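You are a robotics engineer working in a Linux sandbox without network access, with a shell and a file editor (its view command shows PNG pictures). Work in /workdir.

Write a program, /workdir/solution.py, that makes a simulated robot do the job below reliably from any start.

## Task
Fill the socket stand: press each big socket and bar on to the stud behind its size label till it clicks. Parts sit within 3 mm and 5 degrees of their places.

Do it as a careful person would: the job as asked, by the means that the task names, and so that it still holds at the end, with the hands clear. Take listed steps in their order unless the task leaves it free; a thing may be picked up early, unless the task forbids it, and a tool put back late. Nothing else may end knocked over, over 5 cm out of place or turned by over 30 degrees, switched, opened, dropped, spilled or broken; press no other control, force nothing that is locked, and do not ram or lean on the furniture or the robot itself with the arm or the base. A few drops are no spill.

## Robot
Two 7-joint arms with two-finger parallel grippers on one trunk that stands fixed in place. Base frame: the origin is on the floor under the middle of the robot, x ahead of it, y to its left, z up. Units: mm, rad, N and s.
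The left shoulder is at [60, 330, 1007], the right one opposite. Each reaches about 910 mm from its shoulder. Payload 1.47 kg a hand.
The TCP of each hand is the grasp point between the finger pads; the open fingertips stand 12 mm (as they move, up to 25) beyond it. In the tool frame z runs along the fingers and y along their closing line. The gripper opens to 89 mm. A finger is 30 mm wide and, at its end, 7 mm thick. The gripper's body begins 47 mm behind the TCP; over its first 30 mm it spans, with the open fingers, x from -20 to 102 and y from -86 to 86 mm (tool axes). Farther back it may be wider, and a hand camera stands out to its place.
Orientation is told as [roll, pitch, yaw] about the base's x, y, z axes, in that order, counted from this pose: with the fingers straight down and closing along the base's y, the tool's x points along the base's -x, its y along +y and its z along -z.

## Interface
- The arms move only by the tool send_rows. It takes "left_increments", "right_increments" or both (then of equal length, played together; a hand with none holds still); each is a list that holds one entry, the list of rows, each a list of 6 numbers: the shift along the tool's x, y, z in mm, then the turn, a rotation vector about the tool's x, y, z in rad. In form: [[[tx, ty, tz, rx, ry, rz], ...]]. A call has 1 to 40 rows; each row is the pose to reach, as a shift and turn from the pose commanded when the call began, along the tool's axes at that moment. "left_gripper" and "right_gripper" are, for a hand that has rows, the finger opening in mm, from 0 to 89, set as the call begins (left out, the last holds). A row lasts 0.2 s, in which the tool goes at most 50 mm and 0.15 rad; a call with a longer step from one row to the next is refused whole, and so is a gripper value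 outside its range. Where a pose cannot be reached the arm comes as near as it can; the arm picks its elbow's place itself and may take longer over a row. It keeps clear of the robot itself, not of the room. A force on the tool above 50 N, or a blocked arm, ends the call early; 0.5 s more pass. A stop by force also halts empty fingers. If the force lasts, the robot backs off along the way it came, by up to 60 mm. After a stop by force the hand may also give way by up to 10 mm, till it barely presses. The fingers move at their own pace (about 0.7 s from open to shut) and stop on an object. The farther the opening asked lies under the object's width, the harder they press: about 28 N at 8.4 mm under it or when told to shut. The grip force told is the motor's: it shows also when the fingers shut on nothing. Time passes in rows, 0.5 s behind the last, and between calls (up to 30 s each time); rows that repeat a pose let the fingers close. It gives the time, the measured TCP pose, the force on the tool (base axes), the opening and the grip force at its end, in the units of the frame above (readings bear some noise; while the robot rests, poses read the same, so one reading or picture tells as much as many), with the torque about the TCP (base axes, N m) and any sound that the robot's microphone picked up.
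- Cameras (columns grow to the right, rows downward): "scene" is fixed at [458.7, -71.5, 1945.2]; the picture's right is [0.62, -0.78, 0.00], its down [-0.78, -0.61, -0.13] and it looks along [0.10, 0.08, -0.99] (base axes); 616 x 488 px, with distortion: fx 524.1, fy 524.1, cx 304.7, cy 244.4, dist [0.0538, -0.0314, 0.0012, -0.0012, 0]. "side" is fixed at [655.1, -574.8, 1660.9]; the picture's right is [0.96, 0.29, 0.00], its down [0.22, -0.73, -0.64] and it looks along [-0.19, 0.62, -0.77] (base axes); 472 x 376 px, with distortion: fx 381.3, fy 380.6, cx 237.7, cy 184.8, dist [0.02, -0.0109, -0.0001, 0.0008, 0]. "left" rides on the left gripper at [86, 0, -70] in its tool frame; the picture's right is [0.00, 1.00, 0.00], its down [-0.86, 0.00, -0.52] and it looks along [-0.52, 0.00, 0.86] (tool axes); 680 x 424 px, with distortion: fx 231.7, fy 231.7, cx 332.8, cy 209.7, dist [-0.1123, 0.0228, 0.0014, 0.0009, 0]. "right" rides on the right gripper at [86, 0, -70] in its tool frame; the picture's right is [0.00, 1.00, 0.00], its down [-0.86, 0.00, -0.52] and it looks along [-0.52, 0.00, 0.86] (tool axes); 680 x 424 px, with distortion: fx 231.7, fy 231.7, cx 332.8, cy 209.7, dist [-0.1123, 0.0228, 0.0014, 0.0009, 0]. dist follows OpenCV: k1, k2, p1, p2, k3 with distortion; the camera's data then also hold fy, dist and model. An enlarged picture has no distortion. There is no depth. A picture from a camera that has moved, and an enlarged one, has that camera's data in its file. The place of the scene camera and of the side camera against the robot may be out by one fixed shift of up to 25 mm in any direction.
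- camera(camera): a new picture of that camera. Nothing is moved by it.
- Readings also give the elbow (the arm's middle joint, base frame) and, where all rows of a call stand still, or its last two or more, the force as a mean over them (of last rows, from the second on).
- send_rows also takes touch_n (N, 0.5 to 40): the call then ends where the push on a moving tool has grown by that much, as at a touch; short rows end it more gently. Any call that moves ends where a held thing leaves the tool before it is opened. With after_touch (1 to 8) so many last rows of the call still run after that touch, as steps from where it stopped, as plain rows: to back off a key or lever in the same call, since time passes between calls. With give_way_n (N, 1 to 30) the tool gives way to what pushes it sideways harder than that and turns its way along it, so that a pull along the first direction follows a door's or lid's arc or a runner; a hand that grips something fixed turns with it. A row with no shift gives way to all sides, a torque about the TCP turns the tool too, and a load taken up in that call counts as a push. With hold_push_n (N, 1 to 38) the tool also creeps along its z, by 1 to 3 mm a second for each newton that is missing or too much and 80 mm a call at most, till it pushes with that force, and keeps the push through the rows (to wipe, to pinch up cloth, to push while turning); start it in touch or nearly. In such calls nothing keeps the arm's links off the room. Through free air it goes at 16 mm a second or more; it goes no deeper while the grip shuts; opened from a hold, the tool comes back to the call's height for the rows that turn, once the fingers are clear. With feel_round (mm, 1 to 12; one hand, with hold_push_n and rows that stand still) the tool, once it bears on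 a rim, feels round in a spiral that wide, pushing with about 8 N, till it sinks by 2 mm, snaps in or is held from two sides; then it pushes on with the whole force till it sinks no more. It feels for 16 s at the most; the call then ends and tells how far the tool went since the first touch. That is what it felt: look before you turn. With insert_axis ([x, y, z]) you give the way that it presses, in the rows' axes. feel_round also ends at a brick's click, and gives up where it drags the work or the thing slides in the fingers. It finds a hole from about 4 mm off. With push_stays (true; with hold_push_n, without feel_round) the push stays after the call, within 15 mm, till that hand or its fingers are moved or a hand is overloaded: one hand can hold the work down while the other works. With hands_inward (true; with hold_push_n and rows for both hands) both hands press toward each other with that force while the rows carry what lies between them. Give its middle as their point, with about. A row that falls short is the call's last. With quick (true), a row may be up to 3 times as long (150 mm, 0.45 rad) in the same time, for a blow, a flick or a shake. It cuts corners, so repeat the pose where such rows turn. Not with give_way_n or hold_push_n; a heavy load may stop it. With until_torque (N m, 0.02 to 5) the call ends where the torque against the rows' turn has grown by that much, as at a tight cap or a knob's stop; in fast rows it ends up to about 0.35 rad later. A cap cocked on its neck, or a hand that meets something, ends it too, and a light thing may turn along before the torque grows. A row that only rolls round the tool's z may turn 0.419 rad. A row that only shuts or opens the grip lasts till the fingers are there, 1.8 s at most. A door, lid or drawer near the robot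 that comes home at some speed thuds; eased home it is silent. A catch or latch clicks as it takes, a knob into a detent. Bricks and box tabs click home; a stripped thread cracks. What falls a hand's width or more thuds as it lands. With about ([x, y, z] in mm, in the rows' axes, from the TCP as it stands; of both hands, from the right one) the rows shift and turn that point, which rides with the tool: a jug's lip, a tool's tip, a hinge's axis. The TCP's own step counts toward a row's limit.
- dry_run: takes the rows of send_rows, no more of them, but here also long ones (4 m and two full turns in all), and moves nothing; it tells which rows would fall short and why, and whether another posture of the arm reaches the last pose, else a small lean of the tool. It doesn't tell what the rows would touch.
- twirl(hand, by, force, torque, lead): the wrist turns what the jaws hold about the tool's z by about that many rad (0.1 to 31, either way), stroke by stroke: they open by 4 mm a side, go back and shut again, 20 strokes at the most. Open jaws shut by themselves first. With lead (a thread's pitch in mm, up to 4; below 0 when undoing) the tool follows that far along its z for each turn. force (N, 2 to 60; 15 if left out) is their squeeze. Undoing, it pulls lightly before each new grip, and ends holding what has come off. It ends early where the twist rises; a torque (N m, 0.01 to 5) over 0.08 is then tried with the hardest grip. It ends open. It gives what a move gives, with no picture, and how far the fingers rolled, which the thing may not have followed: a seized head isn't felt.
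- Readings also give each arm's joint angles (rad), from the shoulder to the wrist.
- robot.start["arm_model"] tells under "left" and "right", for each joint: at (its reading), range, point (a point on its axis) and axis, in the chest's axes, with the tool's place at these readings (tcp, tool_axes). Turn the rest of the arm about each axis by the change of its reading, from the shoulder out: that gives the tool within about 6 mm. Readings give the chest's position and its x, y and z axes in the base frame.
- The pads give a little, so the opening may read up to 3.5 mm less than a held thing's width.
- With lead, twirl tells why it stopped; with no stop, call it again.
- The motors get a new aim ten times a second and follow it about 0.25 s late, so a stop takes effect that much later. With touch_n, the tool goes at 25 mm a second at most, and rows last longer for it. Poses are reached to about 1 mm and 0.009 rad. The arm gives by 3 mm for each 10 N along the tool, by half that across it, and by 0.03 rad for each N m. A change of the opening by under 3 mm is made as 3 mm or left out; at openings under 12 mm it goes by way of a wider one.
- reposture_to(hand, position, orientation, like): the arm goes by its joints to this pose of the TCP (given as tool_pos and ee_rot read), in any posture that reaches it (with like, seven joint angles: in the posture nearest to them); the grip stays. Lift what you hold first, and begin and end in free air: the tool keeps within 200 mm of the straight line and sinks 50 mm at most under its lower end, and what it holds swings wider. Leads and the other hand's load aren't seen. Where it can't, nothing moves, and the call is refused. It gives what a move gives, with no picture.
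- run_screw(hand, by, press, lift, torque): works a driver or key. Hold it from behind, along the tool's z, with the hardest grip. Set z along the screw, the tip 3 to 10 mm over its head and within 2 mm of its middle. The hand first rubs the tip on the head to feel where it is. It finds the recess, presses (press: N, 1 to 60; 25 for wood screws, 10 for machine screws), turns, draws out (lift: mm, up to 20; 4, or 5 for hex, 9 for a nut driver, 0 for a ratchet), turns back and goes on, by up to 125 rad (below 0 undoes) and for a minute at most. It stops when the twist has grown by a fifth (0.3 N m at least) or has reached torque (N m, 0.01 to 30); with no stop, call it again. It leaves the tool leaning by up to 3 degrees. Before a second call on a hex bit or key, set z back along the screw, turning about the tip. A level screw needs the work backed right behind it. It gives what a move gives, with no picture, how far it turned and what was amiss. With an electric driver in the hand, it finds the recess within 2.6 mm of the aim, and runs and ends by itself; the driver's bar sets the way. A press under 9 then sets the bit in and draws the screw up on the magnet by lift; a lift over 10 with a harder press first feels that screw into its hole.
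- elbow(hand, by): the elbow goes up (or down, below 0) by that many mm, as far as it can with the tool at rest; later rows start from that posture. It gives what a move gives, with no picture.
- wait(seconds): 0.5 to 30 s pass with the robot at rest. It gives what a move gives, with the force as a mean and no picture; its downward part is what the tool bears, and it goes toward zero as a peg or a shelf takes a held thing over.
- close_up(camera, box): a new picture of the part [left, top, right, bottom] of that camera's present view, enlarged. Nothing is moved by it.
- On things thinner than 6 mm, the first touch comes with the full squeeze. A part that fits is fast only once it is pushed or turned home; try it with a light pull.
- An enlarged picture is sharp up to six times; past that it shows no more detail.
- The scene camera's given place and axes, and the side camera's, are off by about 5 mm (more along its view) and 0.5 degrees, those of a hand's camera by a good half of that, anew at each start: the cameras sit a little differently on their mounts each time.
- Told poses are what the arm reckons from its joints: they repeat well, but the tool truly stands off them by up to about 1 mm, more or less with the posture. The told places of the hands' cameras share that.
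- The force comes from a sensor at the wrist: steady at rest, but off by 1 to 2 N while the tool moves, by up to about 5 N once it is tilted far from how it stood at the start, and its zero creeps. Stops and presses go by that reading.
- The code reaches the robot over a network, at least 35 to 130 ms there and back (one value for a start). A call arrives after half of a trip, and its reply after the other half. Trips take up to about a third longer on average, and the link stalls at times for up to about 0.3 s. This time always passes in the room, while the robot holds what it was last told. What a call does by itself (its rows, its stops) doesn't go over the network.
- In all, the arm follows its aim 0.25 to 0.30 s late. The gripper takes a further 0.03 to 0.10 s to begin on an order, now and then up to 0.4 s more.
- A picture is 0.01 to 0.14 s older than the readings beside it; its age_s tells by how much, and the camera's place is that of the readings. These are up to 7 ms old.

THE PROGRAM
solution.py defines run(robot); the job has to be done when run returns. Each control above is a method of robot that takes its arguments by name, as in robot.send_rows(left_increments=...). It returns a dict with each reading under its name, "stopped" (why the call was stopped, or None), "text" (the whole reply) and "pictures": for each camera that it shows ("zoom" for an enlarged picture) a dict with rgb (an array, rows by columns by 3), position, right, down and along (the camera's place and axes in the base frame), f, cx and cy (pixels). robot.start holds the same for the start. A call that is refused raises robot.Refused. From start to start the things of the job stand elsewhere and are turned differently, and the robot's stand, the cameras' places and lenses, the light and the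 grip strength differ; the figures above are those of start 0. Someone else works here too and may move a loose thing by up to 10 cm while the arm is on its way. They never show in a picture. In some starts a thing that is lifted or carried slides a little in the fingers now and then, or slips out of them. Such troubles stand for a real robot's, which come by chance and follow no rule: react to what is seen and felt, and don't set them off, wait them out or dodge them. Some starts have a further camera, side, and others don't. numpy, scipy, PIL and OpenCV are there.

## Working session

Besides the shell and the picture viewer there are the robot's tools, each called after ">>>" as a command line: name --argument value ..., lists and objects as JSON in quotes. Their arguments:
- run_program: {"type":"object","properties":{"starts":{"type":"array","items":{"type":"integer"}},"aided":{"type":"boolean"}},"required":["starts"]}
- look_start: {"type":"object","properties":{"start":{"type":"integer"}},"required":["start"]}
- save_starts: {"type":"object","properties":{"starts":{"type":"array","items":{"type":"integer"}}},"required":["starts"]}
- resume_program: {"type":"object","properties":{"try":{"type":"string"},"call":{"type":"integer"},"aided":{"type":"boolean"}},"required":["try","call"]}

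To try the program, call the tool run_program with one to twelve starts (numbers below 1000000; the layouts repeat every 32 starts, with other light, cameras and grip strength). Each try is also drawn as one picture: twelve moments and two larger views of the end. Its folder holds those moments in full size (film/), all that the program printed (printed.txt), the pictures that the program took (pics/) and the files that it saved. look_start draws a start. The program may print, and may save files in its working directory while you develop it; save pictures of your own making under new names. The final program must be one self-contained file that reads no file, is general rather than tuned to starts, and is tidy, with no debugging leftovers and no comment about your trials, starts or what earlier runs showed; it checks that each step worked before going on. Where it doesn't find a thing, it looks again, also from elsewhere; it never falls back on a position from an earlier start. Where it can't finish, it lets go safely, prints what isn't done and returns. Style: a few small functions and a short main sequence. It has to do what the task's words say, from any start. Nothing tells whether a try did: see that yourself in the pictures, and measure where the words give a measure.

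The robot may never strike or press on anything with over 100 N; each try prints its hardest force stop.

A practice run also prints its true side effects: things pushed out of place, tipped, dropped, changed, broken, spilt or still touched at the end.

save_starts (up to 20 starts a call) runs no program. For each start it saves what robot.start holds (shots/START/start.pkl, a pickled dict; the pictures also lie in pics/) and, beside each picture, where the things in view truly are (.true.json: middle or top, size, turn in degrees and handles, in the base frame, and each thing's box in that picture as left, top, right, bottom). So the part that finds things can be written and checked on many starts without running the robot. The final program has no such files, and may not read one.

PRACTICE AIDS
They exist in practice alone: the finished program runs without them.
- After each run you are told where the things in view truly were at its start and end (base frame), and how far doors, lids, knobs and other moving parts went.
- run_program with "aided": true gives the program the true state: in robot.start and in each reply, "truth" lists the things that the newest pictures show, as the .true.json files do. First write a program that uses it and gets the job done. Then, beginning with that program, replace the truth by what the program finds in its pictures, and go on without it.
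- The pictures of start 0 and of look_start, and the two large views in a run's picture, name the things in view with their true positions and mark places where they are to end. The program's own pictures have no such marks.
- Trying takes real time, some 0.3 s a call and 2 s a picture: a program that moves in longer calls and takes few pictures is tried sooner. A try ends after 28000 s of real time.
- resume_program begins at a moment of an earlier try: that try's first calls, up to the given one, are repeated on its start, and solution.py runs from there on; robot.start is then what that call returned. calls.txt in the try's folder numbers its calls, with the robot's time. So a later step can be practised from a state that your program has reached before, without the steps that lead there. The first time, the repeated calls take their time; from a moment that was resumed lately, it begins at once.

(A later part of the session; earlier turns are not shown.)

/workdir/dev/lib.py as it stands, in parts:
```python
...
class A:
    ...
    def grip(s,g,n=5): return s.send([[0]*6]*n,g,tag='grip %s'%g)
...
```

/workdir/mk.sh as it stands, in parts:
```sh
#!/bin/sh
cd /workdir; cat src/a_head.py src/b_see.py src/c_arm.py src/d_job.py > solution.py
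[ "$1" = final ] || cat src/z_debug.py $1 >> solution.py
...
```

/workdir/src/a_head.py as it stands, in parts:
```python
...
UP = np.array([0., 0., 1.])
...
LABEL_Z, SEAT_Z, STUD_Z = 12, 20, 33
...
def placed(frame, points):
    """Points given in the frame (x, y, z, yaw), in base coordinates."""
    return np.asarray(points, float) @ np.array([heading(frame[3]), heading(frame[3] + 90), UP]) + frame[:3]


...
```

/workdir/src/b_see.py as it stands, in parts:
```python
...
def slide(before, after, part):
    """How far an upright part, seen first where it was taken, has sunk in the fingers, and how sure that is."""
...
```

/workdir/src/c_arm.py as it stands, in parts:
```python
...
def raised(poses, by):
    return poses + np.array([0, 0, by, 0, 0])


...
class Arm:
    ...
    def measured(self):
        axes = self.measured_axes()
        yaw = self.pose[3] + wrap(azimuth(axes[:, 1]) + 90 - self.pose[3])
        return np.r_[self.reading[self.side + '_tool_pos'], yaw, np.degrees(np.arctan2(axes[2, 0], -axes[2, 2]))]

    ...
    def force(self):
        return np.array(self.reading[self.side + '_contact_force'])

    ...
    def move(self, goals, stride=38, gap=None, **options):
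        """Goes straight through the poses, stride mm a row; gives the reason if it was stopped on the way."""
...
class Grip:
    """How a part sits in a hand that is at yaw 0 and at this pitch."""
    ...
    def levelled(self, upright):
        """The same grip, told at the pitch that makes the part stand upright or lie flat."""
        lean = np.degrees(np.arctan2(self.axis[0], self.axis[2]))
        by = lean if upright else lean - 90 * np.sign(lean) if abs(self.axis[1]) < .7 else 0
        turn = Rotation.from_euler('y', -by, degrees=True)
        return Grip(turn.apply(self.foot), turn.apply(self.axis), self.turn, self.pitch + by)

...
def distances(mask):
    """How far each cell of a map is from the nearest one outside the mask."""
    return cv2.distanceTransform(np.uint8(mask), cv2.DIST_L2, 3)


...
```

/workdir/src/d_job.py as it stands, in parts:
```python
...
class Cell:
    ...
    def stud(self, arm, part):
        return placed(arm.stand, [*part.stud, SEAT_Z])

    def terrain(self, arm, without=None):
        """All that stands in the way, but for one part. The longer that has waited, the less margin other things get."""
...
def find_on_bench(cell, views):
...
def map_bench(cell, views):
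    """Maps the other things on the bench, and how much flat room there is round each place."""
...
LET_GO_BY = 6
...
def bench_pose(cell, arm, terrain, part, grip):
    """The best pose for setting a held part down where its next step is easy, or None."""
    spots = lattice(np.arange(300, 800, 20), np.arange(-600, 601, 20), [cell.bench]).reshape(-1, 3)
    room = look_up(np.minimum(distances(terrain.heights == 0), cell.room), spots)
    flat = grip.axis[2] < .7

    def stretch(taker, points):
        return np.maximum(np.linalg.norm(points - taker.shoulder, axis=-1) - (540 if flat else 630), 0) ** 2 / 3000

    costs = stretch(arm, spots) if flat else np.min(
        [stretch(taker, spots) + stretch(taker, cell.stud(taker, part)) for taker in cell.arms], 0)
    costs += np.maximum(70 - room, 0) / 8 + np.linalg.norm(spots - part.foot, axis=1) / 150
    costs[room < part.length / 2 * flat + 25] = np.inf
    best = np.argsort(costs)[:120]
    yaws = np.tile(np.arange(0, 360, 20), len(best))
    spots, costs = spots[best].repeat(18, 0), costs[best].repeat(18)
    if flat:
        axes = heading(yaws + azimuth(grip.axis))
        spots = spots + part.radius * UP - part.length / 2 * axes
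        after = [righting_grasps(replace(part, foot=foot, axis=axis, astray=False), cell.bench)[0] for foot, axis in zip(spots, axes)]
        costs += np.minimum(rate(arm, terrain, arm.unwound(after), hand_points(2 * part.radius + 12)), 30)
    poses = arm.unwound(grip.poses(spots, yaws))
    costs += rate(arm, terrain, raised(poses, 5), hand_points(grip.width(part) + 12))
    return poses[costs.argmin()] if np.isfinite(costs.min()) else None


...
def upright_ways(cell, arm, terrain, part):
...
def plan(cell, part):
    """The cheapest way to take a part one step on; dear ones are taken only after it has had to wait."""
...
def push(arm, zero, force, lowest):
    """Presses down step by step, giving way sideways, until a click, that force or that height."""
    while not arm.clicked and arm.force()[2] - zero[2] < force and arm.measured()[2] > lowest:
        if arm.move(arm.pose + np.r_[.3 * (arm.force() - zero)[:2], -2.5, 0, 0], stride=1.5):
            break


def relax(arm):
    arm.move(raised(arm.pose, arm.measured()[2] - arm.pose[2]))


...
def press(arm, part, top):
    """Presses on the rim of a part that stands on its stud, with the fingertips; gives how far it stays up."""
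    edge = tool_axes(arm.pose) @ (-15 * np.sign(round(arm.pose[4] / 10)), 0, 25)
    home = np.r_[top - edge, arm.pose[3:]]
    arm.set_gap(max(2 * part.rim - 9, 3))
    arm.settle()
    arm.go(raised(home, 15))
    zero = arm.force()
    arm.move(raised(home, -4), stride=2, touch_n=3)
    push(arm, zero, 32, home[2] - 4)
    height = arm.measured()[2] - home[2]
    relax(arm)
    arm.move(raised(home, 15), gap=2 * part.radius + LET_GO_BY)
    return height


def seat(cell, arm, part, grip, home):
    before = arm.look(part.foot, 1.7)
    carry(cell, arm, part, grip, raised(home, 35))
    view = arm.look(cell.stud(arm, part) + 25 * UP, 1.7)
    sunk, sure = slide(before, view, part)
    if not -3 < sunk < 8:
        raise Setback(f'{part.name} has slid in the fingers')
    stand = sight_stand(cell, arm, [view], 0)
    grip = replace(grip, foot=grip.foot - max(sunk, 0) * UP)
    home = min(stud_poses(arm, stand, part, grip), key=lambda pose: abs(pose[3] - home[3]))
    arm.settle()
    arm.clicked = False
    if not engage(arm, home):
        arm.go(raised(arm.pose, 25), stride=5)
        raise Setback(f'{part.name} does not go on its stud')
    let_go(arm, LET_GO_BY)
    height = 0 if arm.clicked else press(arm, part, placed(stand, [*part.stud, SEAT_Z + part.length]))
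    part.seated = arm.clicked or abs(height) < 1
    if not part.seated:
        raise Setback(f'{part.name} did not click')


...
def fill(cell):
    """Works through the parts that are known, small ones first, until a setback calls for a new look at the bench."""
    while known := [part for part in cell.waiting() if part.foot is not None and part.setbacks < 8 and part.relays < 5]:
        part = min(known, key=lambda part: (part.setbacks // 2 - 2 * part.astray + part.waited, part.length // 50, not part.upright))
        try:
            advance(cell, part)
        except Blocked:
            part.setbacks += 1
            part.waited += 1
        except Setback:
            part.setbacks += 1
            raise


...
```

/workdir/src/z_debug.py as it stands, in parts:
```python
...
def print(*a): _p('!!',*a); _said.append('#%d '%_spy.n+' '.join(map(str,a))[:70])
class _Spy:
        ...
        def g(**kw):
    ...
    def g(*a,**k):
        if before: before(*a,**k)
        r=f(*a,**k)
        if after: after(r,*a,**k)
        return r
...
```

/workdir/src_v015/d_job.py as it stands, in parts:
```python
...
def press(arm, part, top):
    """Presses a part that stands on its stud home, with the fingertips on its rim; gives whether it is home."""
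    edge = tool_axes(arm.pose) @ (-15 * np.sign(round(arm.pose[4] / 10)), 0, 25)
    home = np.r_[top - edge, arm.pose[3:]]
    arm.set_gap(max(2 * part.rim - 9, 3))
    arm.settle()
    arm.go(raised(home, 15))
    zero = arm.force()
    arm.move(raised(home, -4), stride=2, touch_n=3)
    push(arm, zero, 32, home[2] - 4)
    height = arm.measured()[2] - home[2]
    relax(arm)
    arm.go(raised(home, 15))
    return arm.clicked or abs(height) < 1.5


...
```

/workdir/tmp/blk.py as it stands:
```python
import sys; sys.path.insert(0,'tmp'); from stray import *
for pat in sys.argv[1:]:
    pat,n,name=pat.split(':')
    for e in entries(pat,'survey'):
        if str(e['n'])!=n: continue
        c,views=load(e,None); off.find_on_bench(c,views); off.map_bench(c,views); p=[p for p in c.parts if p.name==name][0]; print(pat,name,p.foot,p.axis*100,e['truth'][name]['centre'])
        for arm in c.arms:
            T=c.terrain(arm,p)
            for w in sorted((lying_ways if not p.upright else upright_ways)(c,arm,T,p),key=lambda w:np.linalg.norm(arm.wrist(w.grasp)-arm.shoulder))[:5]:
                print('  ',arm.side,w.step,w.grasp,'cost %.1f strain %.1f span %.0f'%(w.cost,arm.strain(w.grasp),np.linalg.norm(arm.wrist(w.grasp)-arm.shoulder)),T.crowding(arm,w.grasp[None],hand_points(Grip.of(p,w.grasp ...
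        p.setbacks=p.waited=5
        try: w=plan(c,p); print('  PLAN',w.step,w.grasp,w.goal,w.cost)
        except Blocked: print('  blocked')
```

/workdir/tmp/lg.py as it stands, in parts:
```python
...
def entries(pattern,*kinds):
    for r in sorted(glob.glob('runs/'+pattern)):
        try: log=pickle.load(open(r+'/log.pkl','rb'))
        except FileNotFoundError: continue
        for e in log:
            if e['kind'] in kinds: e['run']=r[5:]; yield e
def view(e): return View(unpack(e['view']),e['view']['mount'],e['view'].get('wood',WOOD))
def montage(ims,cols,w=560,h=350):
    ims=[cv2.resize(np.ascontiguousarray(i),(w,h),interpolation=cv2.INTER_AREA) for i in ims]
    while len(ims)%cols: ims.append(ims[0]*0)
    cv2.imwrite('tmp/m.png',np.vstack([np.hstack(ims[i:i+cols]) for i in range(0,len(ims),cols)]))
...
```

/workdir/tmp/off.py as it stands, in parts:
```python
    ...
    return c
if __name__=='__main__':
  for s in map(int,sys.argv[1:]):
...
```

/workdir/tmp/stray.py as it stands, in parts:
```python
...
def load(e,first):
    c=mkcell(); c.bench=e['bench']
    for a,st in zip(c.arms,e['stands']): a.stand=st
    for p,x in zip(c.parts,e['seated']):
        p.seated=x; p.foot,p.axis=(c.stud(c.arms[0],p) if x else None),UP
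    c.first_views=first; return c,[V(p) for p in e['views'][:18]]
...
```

View /workdir/tmp/m.png

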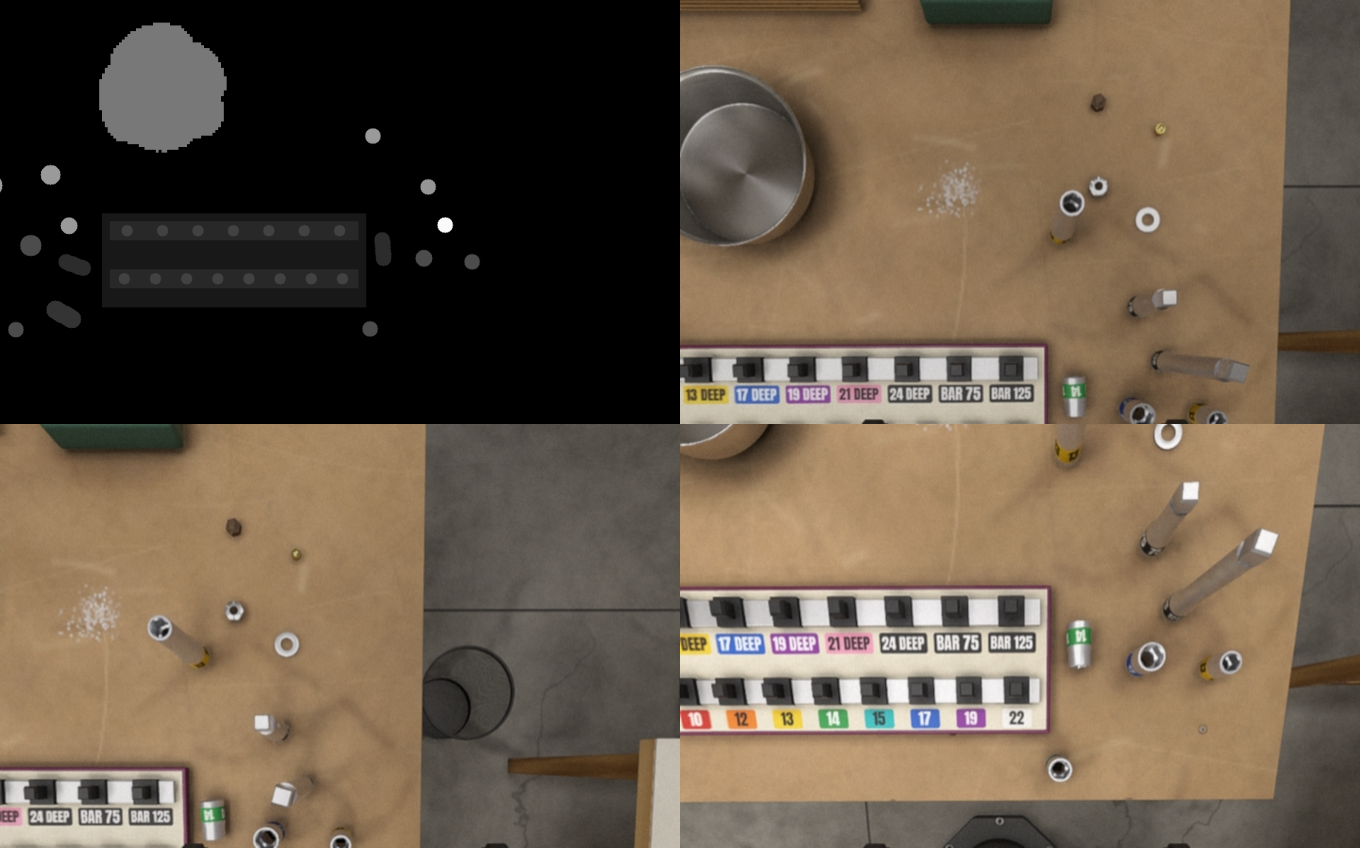

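```bash
cd /workdir; sed -n 408,420p runs/020_start12/dbg.txt | cut -c1-250; grep "^survey" runs/020_start12/dbg.txt | tail -7 | cut -c1-100;  python3 tmp/blk.py "020_start12:1080:13 deep"; sed -n 236,316p runs/020_start12/dbg.txt | grep -v "^      #" | cut -c1-140 | head -24
```

```text
   ENGAGED 13 True click True pitch 20 depth -0.1 TRUE [ 0.4 -0.8  0. ] t0 y0
   let go F [ 3.3  4.9 -0.7] [606.6 135.8 959.8  64.5  20.2] J[ 0.7  0.7 -0.   1.3  0.2  0.9 -0.6]
== 13 deep #1249 t=1888 
   seen 13 deep [ 807.1 -128.7  899.8]  err [0.1 0.3 0.3] yaw -0.5 tilt 0
   BLOCKED 13 deep
== 13 deep #1252 t=1892 
   seen 13 deep [ 807.3 -128.8  899.8]  err [0.3 0.2 0.3] yaw 0.0 tilt 0
   BLOCKED 13 deep
== 13 deep #1254 t=1894 
   seen 13 deep [ 807.3 -128.7  899.8]  err [0.3 0.3 0.3] yaw -0.5 tilt 0
   BLOCKED 13 deep
== 13 deep #1256 t=1896 
   seen 13 deep [ 807.3 -128.8  899.8]  err [0.3 0.2 0.3] yaw -0.5 tilt 0
survey #1080 t=1595: 10(L); 13(L); 14?; 13 deep; bar 75?; bar 125(L);
survey #1354 t=2017: 14?; 13 deep; bar 75?;
survey #1445 t=2135: 14?; 13 deep; bar 75?;
survey #1535 t=2252: 14?; 13 deep; bar 75(L);
survey #1635 t=2384: 14?; 13 deep; bar 75?;
survey #1725 t=2501: 14?; 13 deep; bar 75?;
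survey #1818 t=2621: 14?; 13 deep; bar 75;
020_start12 13 deep [ 807.  -127.4  899.8] [  0.   0. 100.] [807.0, -129.0, 938.0]
   right stand [ 807.  -127.4  977.8   15.    30. ] cost 14.0 strain 0.1 span 603 [0.]
   right seat [ 807.  -127.4  977.8   15.    30. ] cost inf strain 0.1 span 603 [0.]
   right seat [ 807.  -127.4  977.8   15.    30. ] cost inf strain 0.1 span 603 [0.]
   right seat [ 807.  -127.4  977.8   15.    30. ] cost inf strain 0.1 span 603 [0.]
   right seat [ 807.  -127.4  977.8   15.    30. ] cost inf strain 0.1 span 603 [0.]
  PLAN stand [ 807.  -127.4  977.8   15.    30. ] [ 580.  -180.   977.8   20.    30. ] 14.039717073364873
survey #897 t=1343: 10(L); 13(L); 14?; 13 deep; bar 75?; bar 125;
   SURVEY MISS 14 [636.0, 118.0, 924.0] 99
   SURVEY MISS bar 75 [675.0, -30.0, 959.0] 0
== bar 125 #897 t=1343 
   seen bar 125 [ 680.6 -228.6  899.8]  err [-0.4  1.4  0.3] yaw 1.0 tilt 0
   plan right [ 680.6 -228.6 1013.8    5.    10. ] -> [ 675.3  -78.6 1034.4   20.1   10. ] seat cost 1
   picked #905 gap 16.5 off [ 0.1 -0.5  0.6 -0.  -0.1] INHAND [0.3 0.1 0.1] t0 y-1 J[ 0.3  0.4 -0.2  1.4  0.1  1.1  0. ]
   slide [0.5] 0.29
   stand [ 0.1 -0.4  0.   0. ] labels 3 off [ 0.4 -0.7  0.3 -0.  -0.2] INHAND [ -5.8  -8.2 -28.6] t8 y19 J[ 0.5  0.6 -0.1  1.   0.1  1.4  0.
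   enter h 28.5 F [0.  1.5 9.2] False TRUE [-4.2 -7.   0.5] t10 y20
   enter h 28.5 F [0.1 0.  9.3] False TRUE [-3.3 -7.4  0.5] t10 y20
   enter h 28.5 F [-0.8 -0.3  8. ] False TRUE [-5.8 -8.6  0.5] t8 y20
   enter h 27.5 F [-0.3  1.8  8.4] False TRUE [-4.5 -4.8  0.5] t12 y19
   enter h 27.8 F [ 0.  -0.2  9.1] False TRUE [-5.9 -8.6  0.5] t8 y19
   enter h 27.6 F [0.6 0.  9.2] False TRUE [-5.3 -7.5  0.5] t9 y25
   enter h 27.2 F [0.  0.8 8.6] False TRUE [-5.1 -6.   0.5] t11 y13
   enter h 26.8 F [0.8 0.5 9. ] False TRUE [-3.3 -7.4  0.5] t11 y20
   enter h 27.1 F [-0.8 -0.4  7.8] False TRUE [-9.2 -6.3  0.5] t8 y19
   enter h 26.6 F [1.  0.7 7.7] False TRUE [-4.3 -7.   0.5] t12 y20
   ENGAGED bar 125 False click False pitch 10 depth 26.6 TRUE [-4.3 -7.   0.5] t12 y20
   let go F [-1.3  1.1 -1.2] [ 660.5 -218.8 1040.5   19.7    9.9] J[ 0.3  0.3 -0.1  1.5  0.1  1.2 -0.2]
!! bar 125 does not go on its stud
   stand [ 0.1 -0.1 -0.   0.1] labels 6 off [0. 0. 0. 0. 0.] False J[-0.2 -0.3 -0.1  1.9  0.1  1.1 -0.3]
```

```bash
cd /workdir; python3 - <<'EOF'
import sys; sys.path.insert(0,'tmp'); from stray import *
for n in (1080,1354):
    e=[e for e in entries('020_start12','survey') if e['n']==n][0]
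    c,views=load(e,None); views=[V(p) for p in e['views']]; off.find_on_bench(c,views); off.map_bench(c,views); p=c.parts[8]; p.setbacks=p.waited=3
    print(n,len(views),p.foot,[a.stand for a in c.arms])
    for yaw in (0,30,60):
      p.yaw=yaw
      ways=[w for arm in c.arms for w in upright_ways(c,arm,c.terrain(arm,p),p) if w.cost<60]; ways.sort(key=lambda w:w.cost)
      print([(w.arm.side,w.step,round(w.cost)) for w in ways[:5]])
      try: w=plan(c,p); print('  PLAN',w.step,w.grasp,w.goal,w.cost)
      except Blocked: print('  blocked')
EOF
grep -c dry runs/020_start12/dbg.txt; sed -n 1249,1254p runs/020_start12/calls.txt
```

```text
1080 36 [ 807.1 -127.3  899.8] [array([631.7,  70. , 898.9, 270. ]), array([633.9,  71.3, 900.4, 270.1])]
[('right', 'stand', 14), ('right', 'stand', 14), ('right', 'stand', 14), ('right', 'stand', 14), ('right', 'stand', 14)]
  PLAN stand [ 807.1 -127.3  977.8   15.    30. ] [ 580.  -180.   977.8   20.    30. ] 14.042986687730554
[('right', 'stand', 14), ('right', 'stand', 14), ('right', 'stand', 14), ('right', 'stand', 14), ('right', 'stand', 14)]
  PLAN stand [ 807.1 -127.3  977.8   15.    30. ] [ 580.  -180.   977.8   20.    30. ] 14.042986687730554
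[('right', 'stand', 14), ('right', 'stand', 14), ('right', 'stand', 14), ('right', 'stand', 14), ('right', 'stand', 14)]
  PLAN stand [ 807.1 -127.3  977.8   15.    30. ] [ 580.  -180.   977.8   20.    30. ] 14.042986687730554
1354 36 [ 807.1 -127.2  899.8] [array([631.7,  70.1, 898.9, 270. ]), array([633.7,  71.5, 900.4, 270.1])]
[('right', 'stand', 14), ('right', 'stand', 14), ('right', 'stand', 14), ('right', 'stand', 14), ('right', 'stand', 14)]
  blocked
[('right', 'stand', 14), ('right', 'stand', 14), ('right', 'stand', 14), ('right', 'stand', 14), ('right', 'stand', 14)]
  blocked
[('right', 'stand', 14), ('right', 'stand', 14), ('right', 'stand', 14), ('right', 'stand', 14), ('right', 'stand', 14)]
  blocked
1
1249 1888.2 s send_rows
1250 1889.7 s send_rows
1251 1892.1 s send_rows
1252 1892.2 s close_up
1253 1894.0 s send_rows
1254 1894.1 s close_up
```

```bash
cd /workdir; python3 - <<'EOF'
import sys; sys.path.insert(0,'tmp'); from stray import *
ims=[]
for n in (70,1080,1354):
    e=[e for e in entries('020_start12','survey') if e['n']==n][0]
    c,views=load(e,None); views=[V(p) for p in e['views']]; off.find_on_bench(c,views); off.map_bench(c,views); p=c.parts[8]; p.setbacks=p.waited=3
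    T=c.terrain(c.arms[1],p); room=np.minimum(distances(T.heights == 0), c.room)
    ims.append(np.dstack([np.clip(T.heights*2.,0,255),np.clip(room*3,0,255),np.clip(c.room*3,0,255)]).astype(np.uint8)[::-1,::-1][150:700,200:1400])
    print(c.room.dtype,c.room.max())
montage(ims,1,900,412)
EOF
```

```text
float32 191.3601
float32 219.39209
float32 220.84021
```

View /workdir/tmp/m.png

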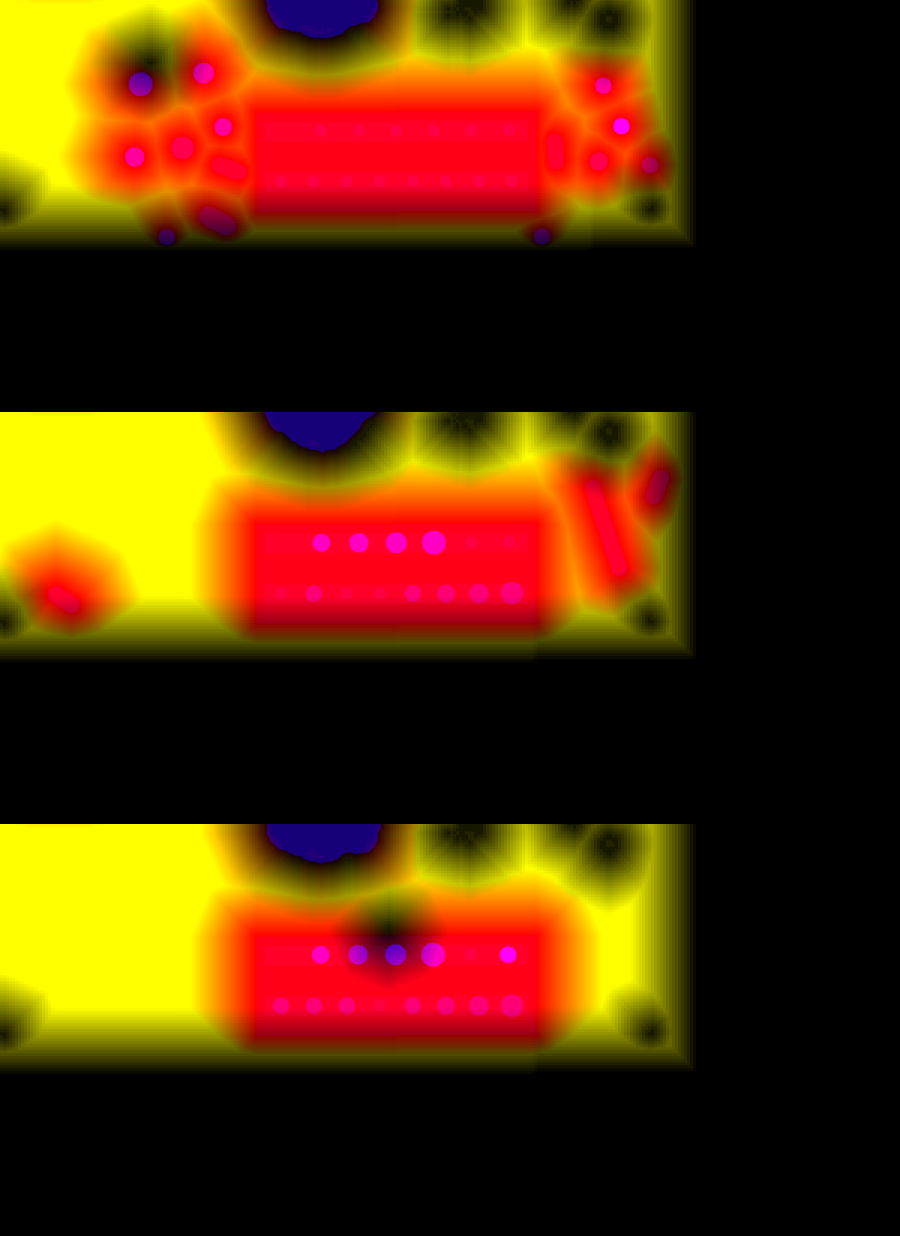

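```bash
cd /workdir; python3 - <<'EOF'
p='src/d_job.py'; s=open(p).read()
s=s.replace('''    def stretch(taker, points):
        return np.maximum(np.linalg.norm(points - taker.shoulder, axis=-1) - (540 if flat else 630), 0) ** 2 / 3000

    costs = stretch(arm, spots) if flat else np.min(
        [stretch(taker, spots) + stretch(taker, cell.stud(taker, part)) for taker in cell.arms], 0)
''','''    def stretch(taker, points, easy=630):
        return np.maximum(np.linalg.norm(points - taker.shoulder, axis=-1) - easy, 0) ** 2 / 3000

    costs = stretch(arm, spots, 540) if flat else stretch(arm, spots, 670 + 2 * grip.pitch) + np.min(
        [stretch(taker, spots) + stretch(taker, cell.stud(taker, part)) for taker in cell.arms], 0)
''')
s=s.replace("best = np.argsort(costs)[:120]","best = np.argsort(costs)[np.r_[:80, 80:400:6]]")
s=s.replace("""part = min(known, key=lambda part: (part.setbacks // 2 - 2 * part.astray + part.waited, part.length // 50, not part.upright))""",
"""part = min(known, key=lambda part: part.length // 50 + .3 * (part.setbacks + part.waited) - 4 * part.astray - .1 * part.upright)""")
s=s.replace('''    while not arm.clicked and arm.force()[2] - zero[2] < force and arm.measured()[2] > lowest:
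        if arm.move(arm.pose + np.r_[.3 * (arm.force() - zero)[:2], -2.5, 0, 0], stride=1.5):
            break
''','''    for _ in range(20):
        if arm.clicked or arm.force()[2] - zero[2] > force or arm.measured()[2] < lowest:
            break
        arm.move(arm.pose + np.r_[.3 * (arm.force() - zero)[:2], -2.5, 0, 0], stride=1.5)
''')
s=s.replace('''gives how far it stays up."""''','''gives whether it is home."""''')
s=s.replace('''    height = arm.measured()[2] - home[2]
    relax(arm)
    arm.move(raised(home, 15), gap=2 * part.radius + LET_GO_BY)
    return height
''','''    solid = arm.force()[2] - zero[2] > 30 and abs(arm.measured()[2] - home[2]) < 1.5
    relax(arm)
    arm.move(raised(home, 15), gap=2 * part.radius + LET_GO_BY)
    return arm.clicked or solid
''')
s=s.replace('''    height = 0 if arm.clicked else press(arm, part, placed(stand, [*part.stud, SEAT_Z + part.length]))
    part.seated = arm.clicked or abs(height) < 1
''','''    part.seated = arm.clicked or press(arm, part, placed(stand, [*part.stud, SEAT_Z + part.length]))
''')
open(p,'w').write(s)
EOF
cat > tmp/sl.py <<'EOF'
import sys; sys.path.insert(0,'tmp'); from lg import *
import off
def pairs(pat):
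    prev=[]
    for e in entries(pat,'seat','slide'):
        if e['kind']=='seat': prev=prev[-1:]+[e]; continue
        b,a=prev; p=replace(PARTS[e['part']]); p.foot=e['foot']; p.axis=UP; g=Grip(**a['grip']).levelled(True); m=a['pose']
        t=a['truth'].get(p.name); err=np.array(t['centre'])-placed(m[:4],g.foot)-UP*p.length/2 if t else np.zeros(3)
        yield e,view(b),view(a),p,err,a['gap']-b['gap']
if __name__=='__main__':
    R=[]; ims=[]
    for e,b,a,p,err,dg in pairs('02*'):
        r=off.slide(b,a,p); R.append((r[1],r[0],err[2],dg,e['run'],p.name,b,a))
    R.sort(key=lambda r:r[0]); print(len(R),np.percentile([r[0] for r in R],[5,25,50]))
    for r in R[:8]+[r for r in R[8:] if abs(r[1])>1.2 or abs(r[3])>.5]: print('%.2f %.1f true %.1f dgap %.1f'%r[:4],r[4:6])
    montage([v.rgb[120:400,240:440,::-1] for k in (6,7) for r in R[:8] for v in [r[k]]],8,200,280)
EOF
python3 tmp/sl.py
```

```text
88 [0.5 0.6 0.8]
0.12 15.0 true -34.8 dgap -1.7 ('020_start12', 'bar 75')
0.29 0.5 true -28.6 dgap -3.2 ('020_start12', 'bar 125')
0.46 0.0 true -0.0 dgap 0.0 ('020_start12', '13')
0.48 0.5 true 0.3 dgap 0.0 ('020_start18', '13 deep')
0.50 0.0 true 1.5 dgap 0.0 ('020_start18', '22')
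0.51 0.0 true 1.1 dgap 0.0 ('020_start18', '24 deep')
0.52 -1.0 true 0.6 dgap -0.7 ('020_start11', '24 deep')
0.53 0.0 true 1.4 dgap 0.0 ('020_start12', '24 deep')
0.68 -0.5 true 0.1 dgap -0.8 ('020_start2', '21 deep')
0.78 3.0 true -2.6 dgap 0.0 ('020_start19', 'bar 75')
0.86 2.0 true -0.5 dgap -0.3 ('020_start5', '12')
```

View /workdir/tmp/m.png

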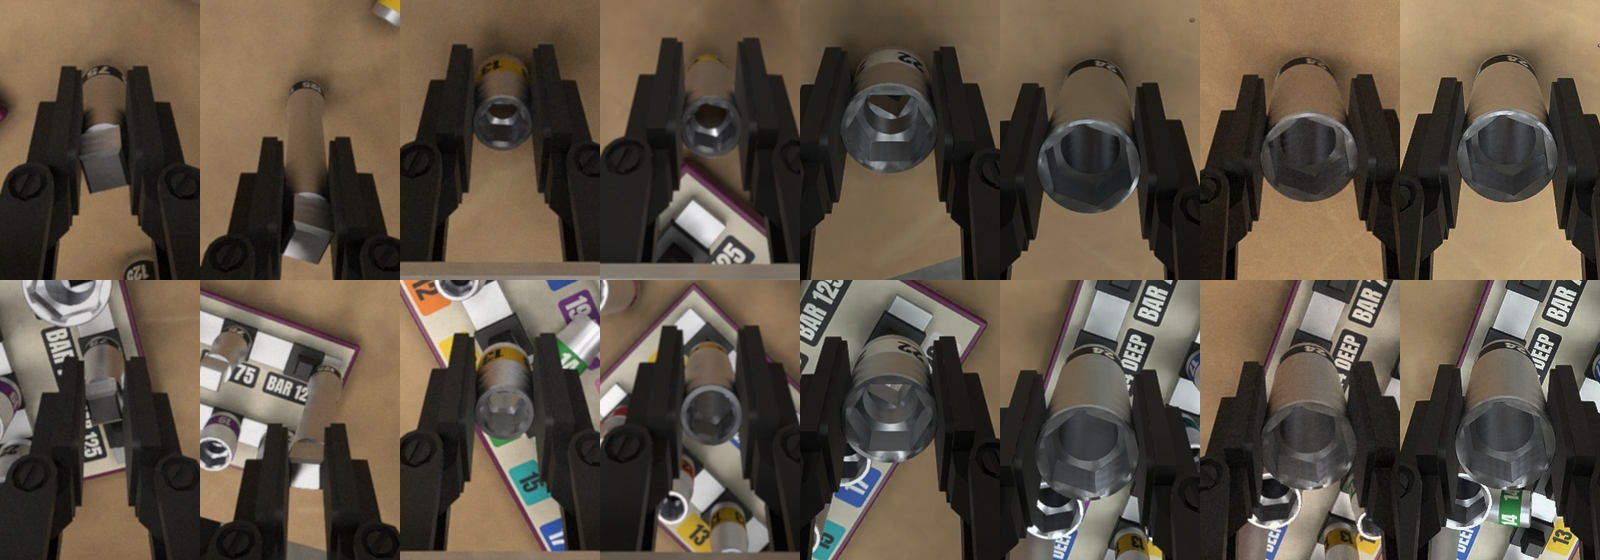

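```bash
cd /workdir; ls; wc -l src/*.py; cat src/a_head.py
```

```text
__pycache__
dev
mk.sh
pics
runs
shots
solution.py
src
src_v015
src_v018
start0
tmp
  114 src/a_head.py
  261 src/b_see.py
  321 src/c_arm.py
  559 src/d_job.py
  111 src/z_debug.py
 1366 total
"""Fills the socket stand: finds each socket and bar, stands it up if it lies, and presses it on its stud.

Lengths are in mm and angles in degrees. A hand's pose is (x, y, z, yaw, pitch): yaw is the compass
direction of its camera side, and a positive pitch points the fingers that way.
"""
import re
from dataclasses import dataclass, replace

import cv2
import numpy as np
from scipy.ndimage import maximum_filter1d
from scipy.optimize import least_squares
from scipy.spatial.transform import Rotation

UP = np.array([0., 0., 1.])

# The stand in its own frame: x along the rows, y from label to stud, z above the bench.
STAND_HALF = (186, 66)
LABEL_Z, SEAT_Z, STUD_Z = 12, 20, 33
ROWS = (-26.7, 41.3)
LABEL_TO_STUD = 24.8

WOOD = np.float32((165, 135, 100))     # the bench's colour, until a camera has measured it
# Colour of a size band, as shares of red, green and blue relative to the bench's colour.
COLOURS = dict(red=(.53, .22, .25), orange=(.51, .33, .16), yellow=(.44, .42, .14), green=(.2, .48, .32),
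               teal=(.13, .39, .48), blue=(.15, .26, .59), purple=(.315, .185, .5), pink=(.36, .255, .385))


@dataclass(eq=False)
class Part:
    """A socket or bar. Its foot is the middle of its drive end, and its axis points away from that."""
    name: str
    colour: str
    length: float
    radius: float
    top_radius: float
    shoulder: float         # how far from the foot it keeps its full radius
    stud: tuple
    foot: np.ndarray = None
    axis: np.ndarray = None
    yaw: float = 0.         # direction of a flat of its square drive
    seated: bool = False
    astray: bool = False    # fallen on to the stand or against something
    setbacks: int = 0
    waited: int = 0
    relays: int = 0

    def __post_init__(self):
        self.label = np.array([self.stud[0], self.stud[1] - LABEL_TO_STUD, LABEL_Z])
        self.label_half = 14 if self.length < 50 else 22
        self.is_bar = self.name.startswith('bar')
        self.rim = 6.5 if self.is_bar else self.top_radius
        self.droop = 3.5 / (self.length - self.shoulder) if self.is_bar else 0     # its slope when it lies
        self.doubted = []       # where a closer look did not find it

    @property
    def upright(self):
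        return self.axis[2] > .7

    def radius_at(self, s):
        return np.interp(s, [self.shoulder, self.shoulder + 5], [self.radius, self.top_radius])


class Setback(Exception):
    """A step did not go as planned."""


class Blocked(Exception):
    """A step cannot be planned as things stand."""


def socket_set():
    short = [(10, 'red', 11, 7.5), (12, 'orange', 11, 8.8), (13, 'yellow', 11, 9.4), (14, 'green', 11, 10),
             (15, 'teal', 11, 10.8), (17, 'blue', 12, 12), (19, 'purple', 13, 13), (22, 'white', 15, 15)]
    tall = [('13 deep', 'yellow', 77, 11, 9.7, 34), ('17 deep', 'blue', 77, 12, 12, 77),
            ('19 deep', 'purple', 77, 13, 13, 77), ('21 deep', 'pink', 77, 14, 14, 77),
            ('24 deep', 'black', 77, 16, 16, 77), ('bar 75', 'black', 75, 11, 8.3, 25),
            ('bar 125', 'black', 125, 11, 8.3, 25)]
    return ([Part(str(size), colour, 38, radius, top, 22, (44 * k - 154, ROWS[0]))
             for k, (size, colour, radius, top) in enumerate(short)]
            + [Part(*row, (50 * k - 150, ROWS[1])) for k, row in enumerate(tall)])


def wrap(angle, period=360):
    return (angle + period / 2) % period - period / 2


def heading(yaw):
    yaw = np.radians(yaw)
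    return np.stack([np.cos(yaw), np.sin(yaw), 0 * yaw], -1)


def azimuth(v):
    return np.degrees(np.arctan2(v[..., 1], v[..., 0]))


def unit(v):
    return v / (np.linalg.norm(v, axis=-1, keepdims=True) + 1e-9)


def lattice(*ranges):
    """All combinations of the given values, along the last axis."""
    return np.stack(np.meshgrid(*ranges, indexing='ij'), -1).astype(float)


def placed(frame, points):
    """Points given in the frame (x, y, z, yaw), in base coordinates."""
    return np.asarray(points, float) @ np.array([heading(frame[3]), heading(frame[3] + 90), UP]) + frame[:3]


def outline(frame, half, middle=(0, 0)):
    """The corners of a rectangle that is given in the frame."""
    return placed(frame, np.array([[1, 1, 0], [1, -1, 0], [-1, -1, 0], [-1, 1, 0]]) * (*half, 0) + (*middle, 0))
```

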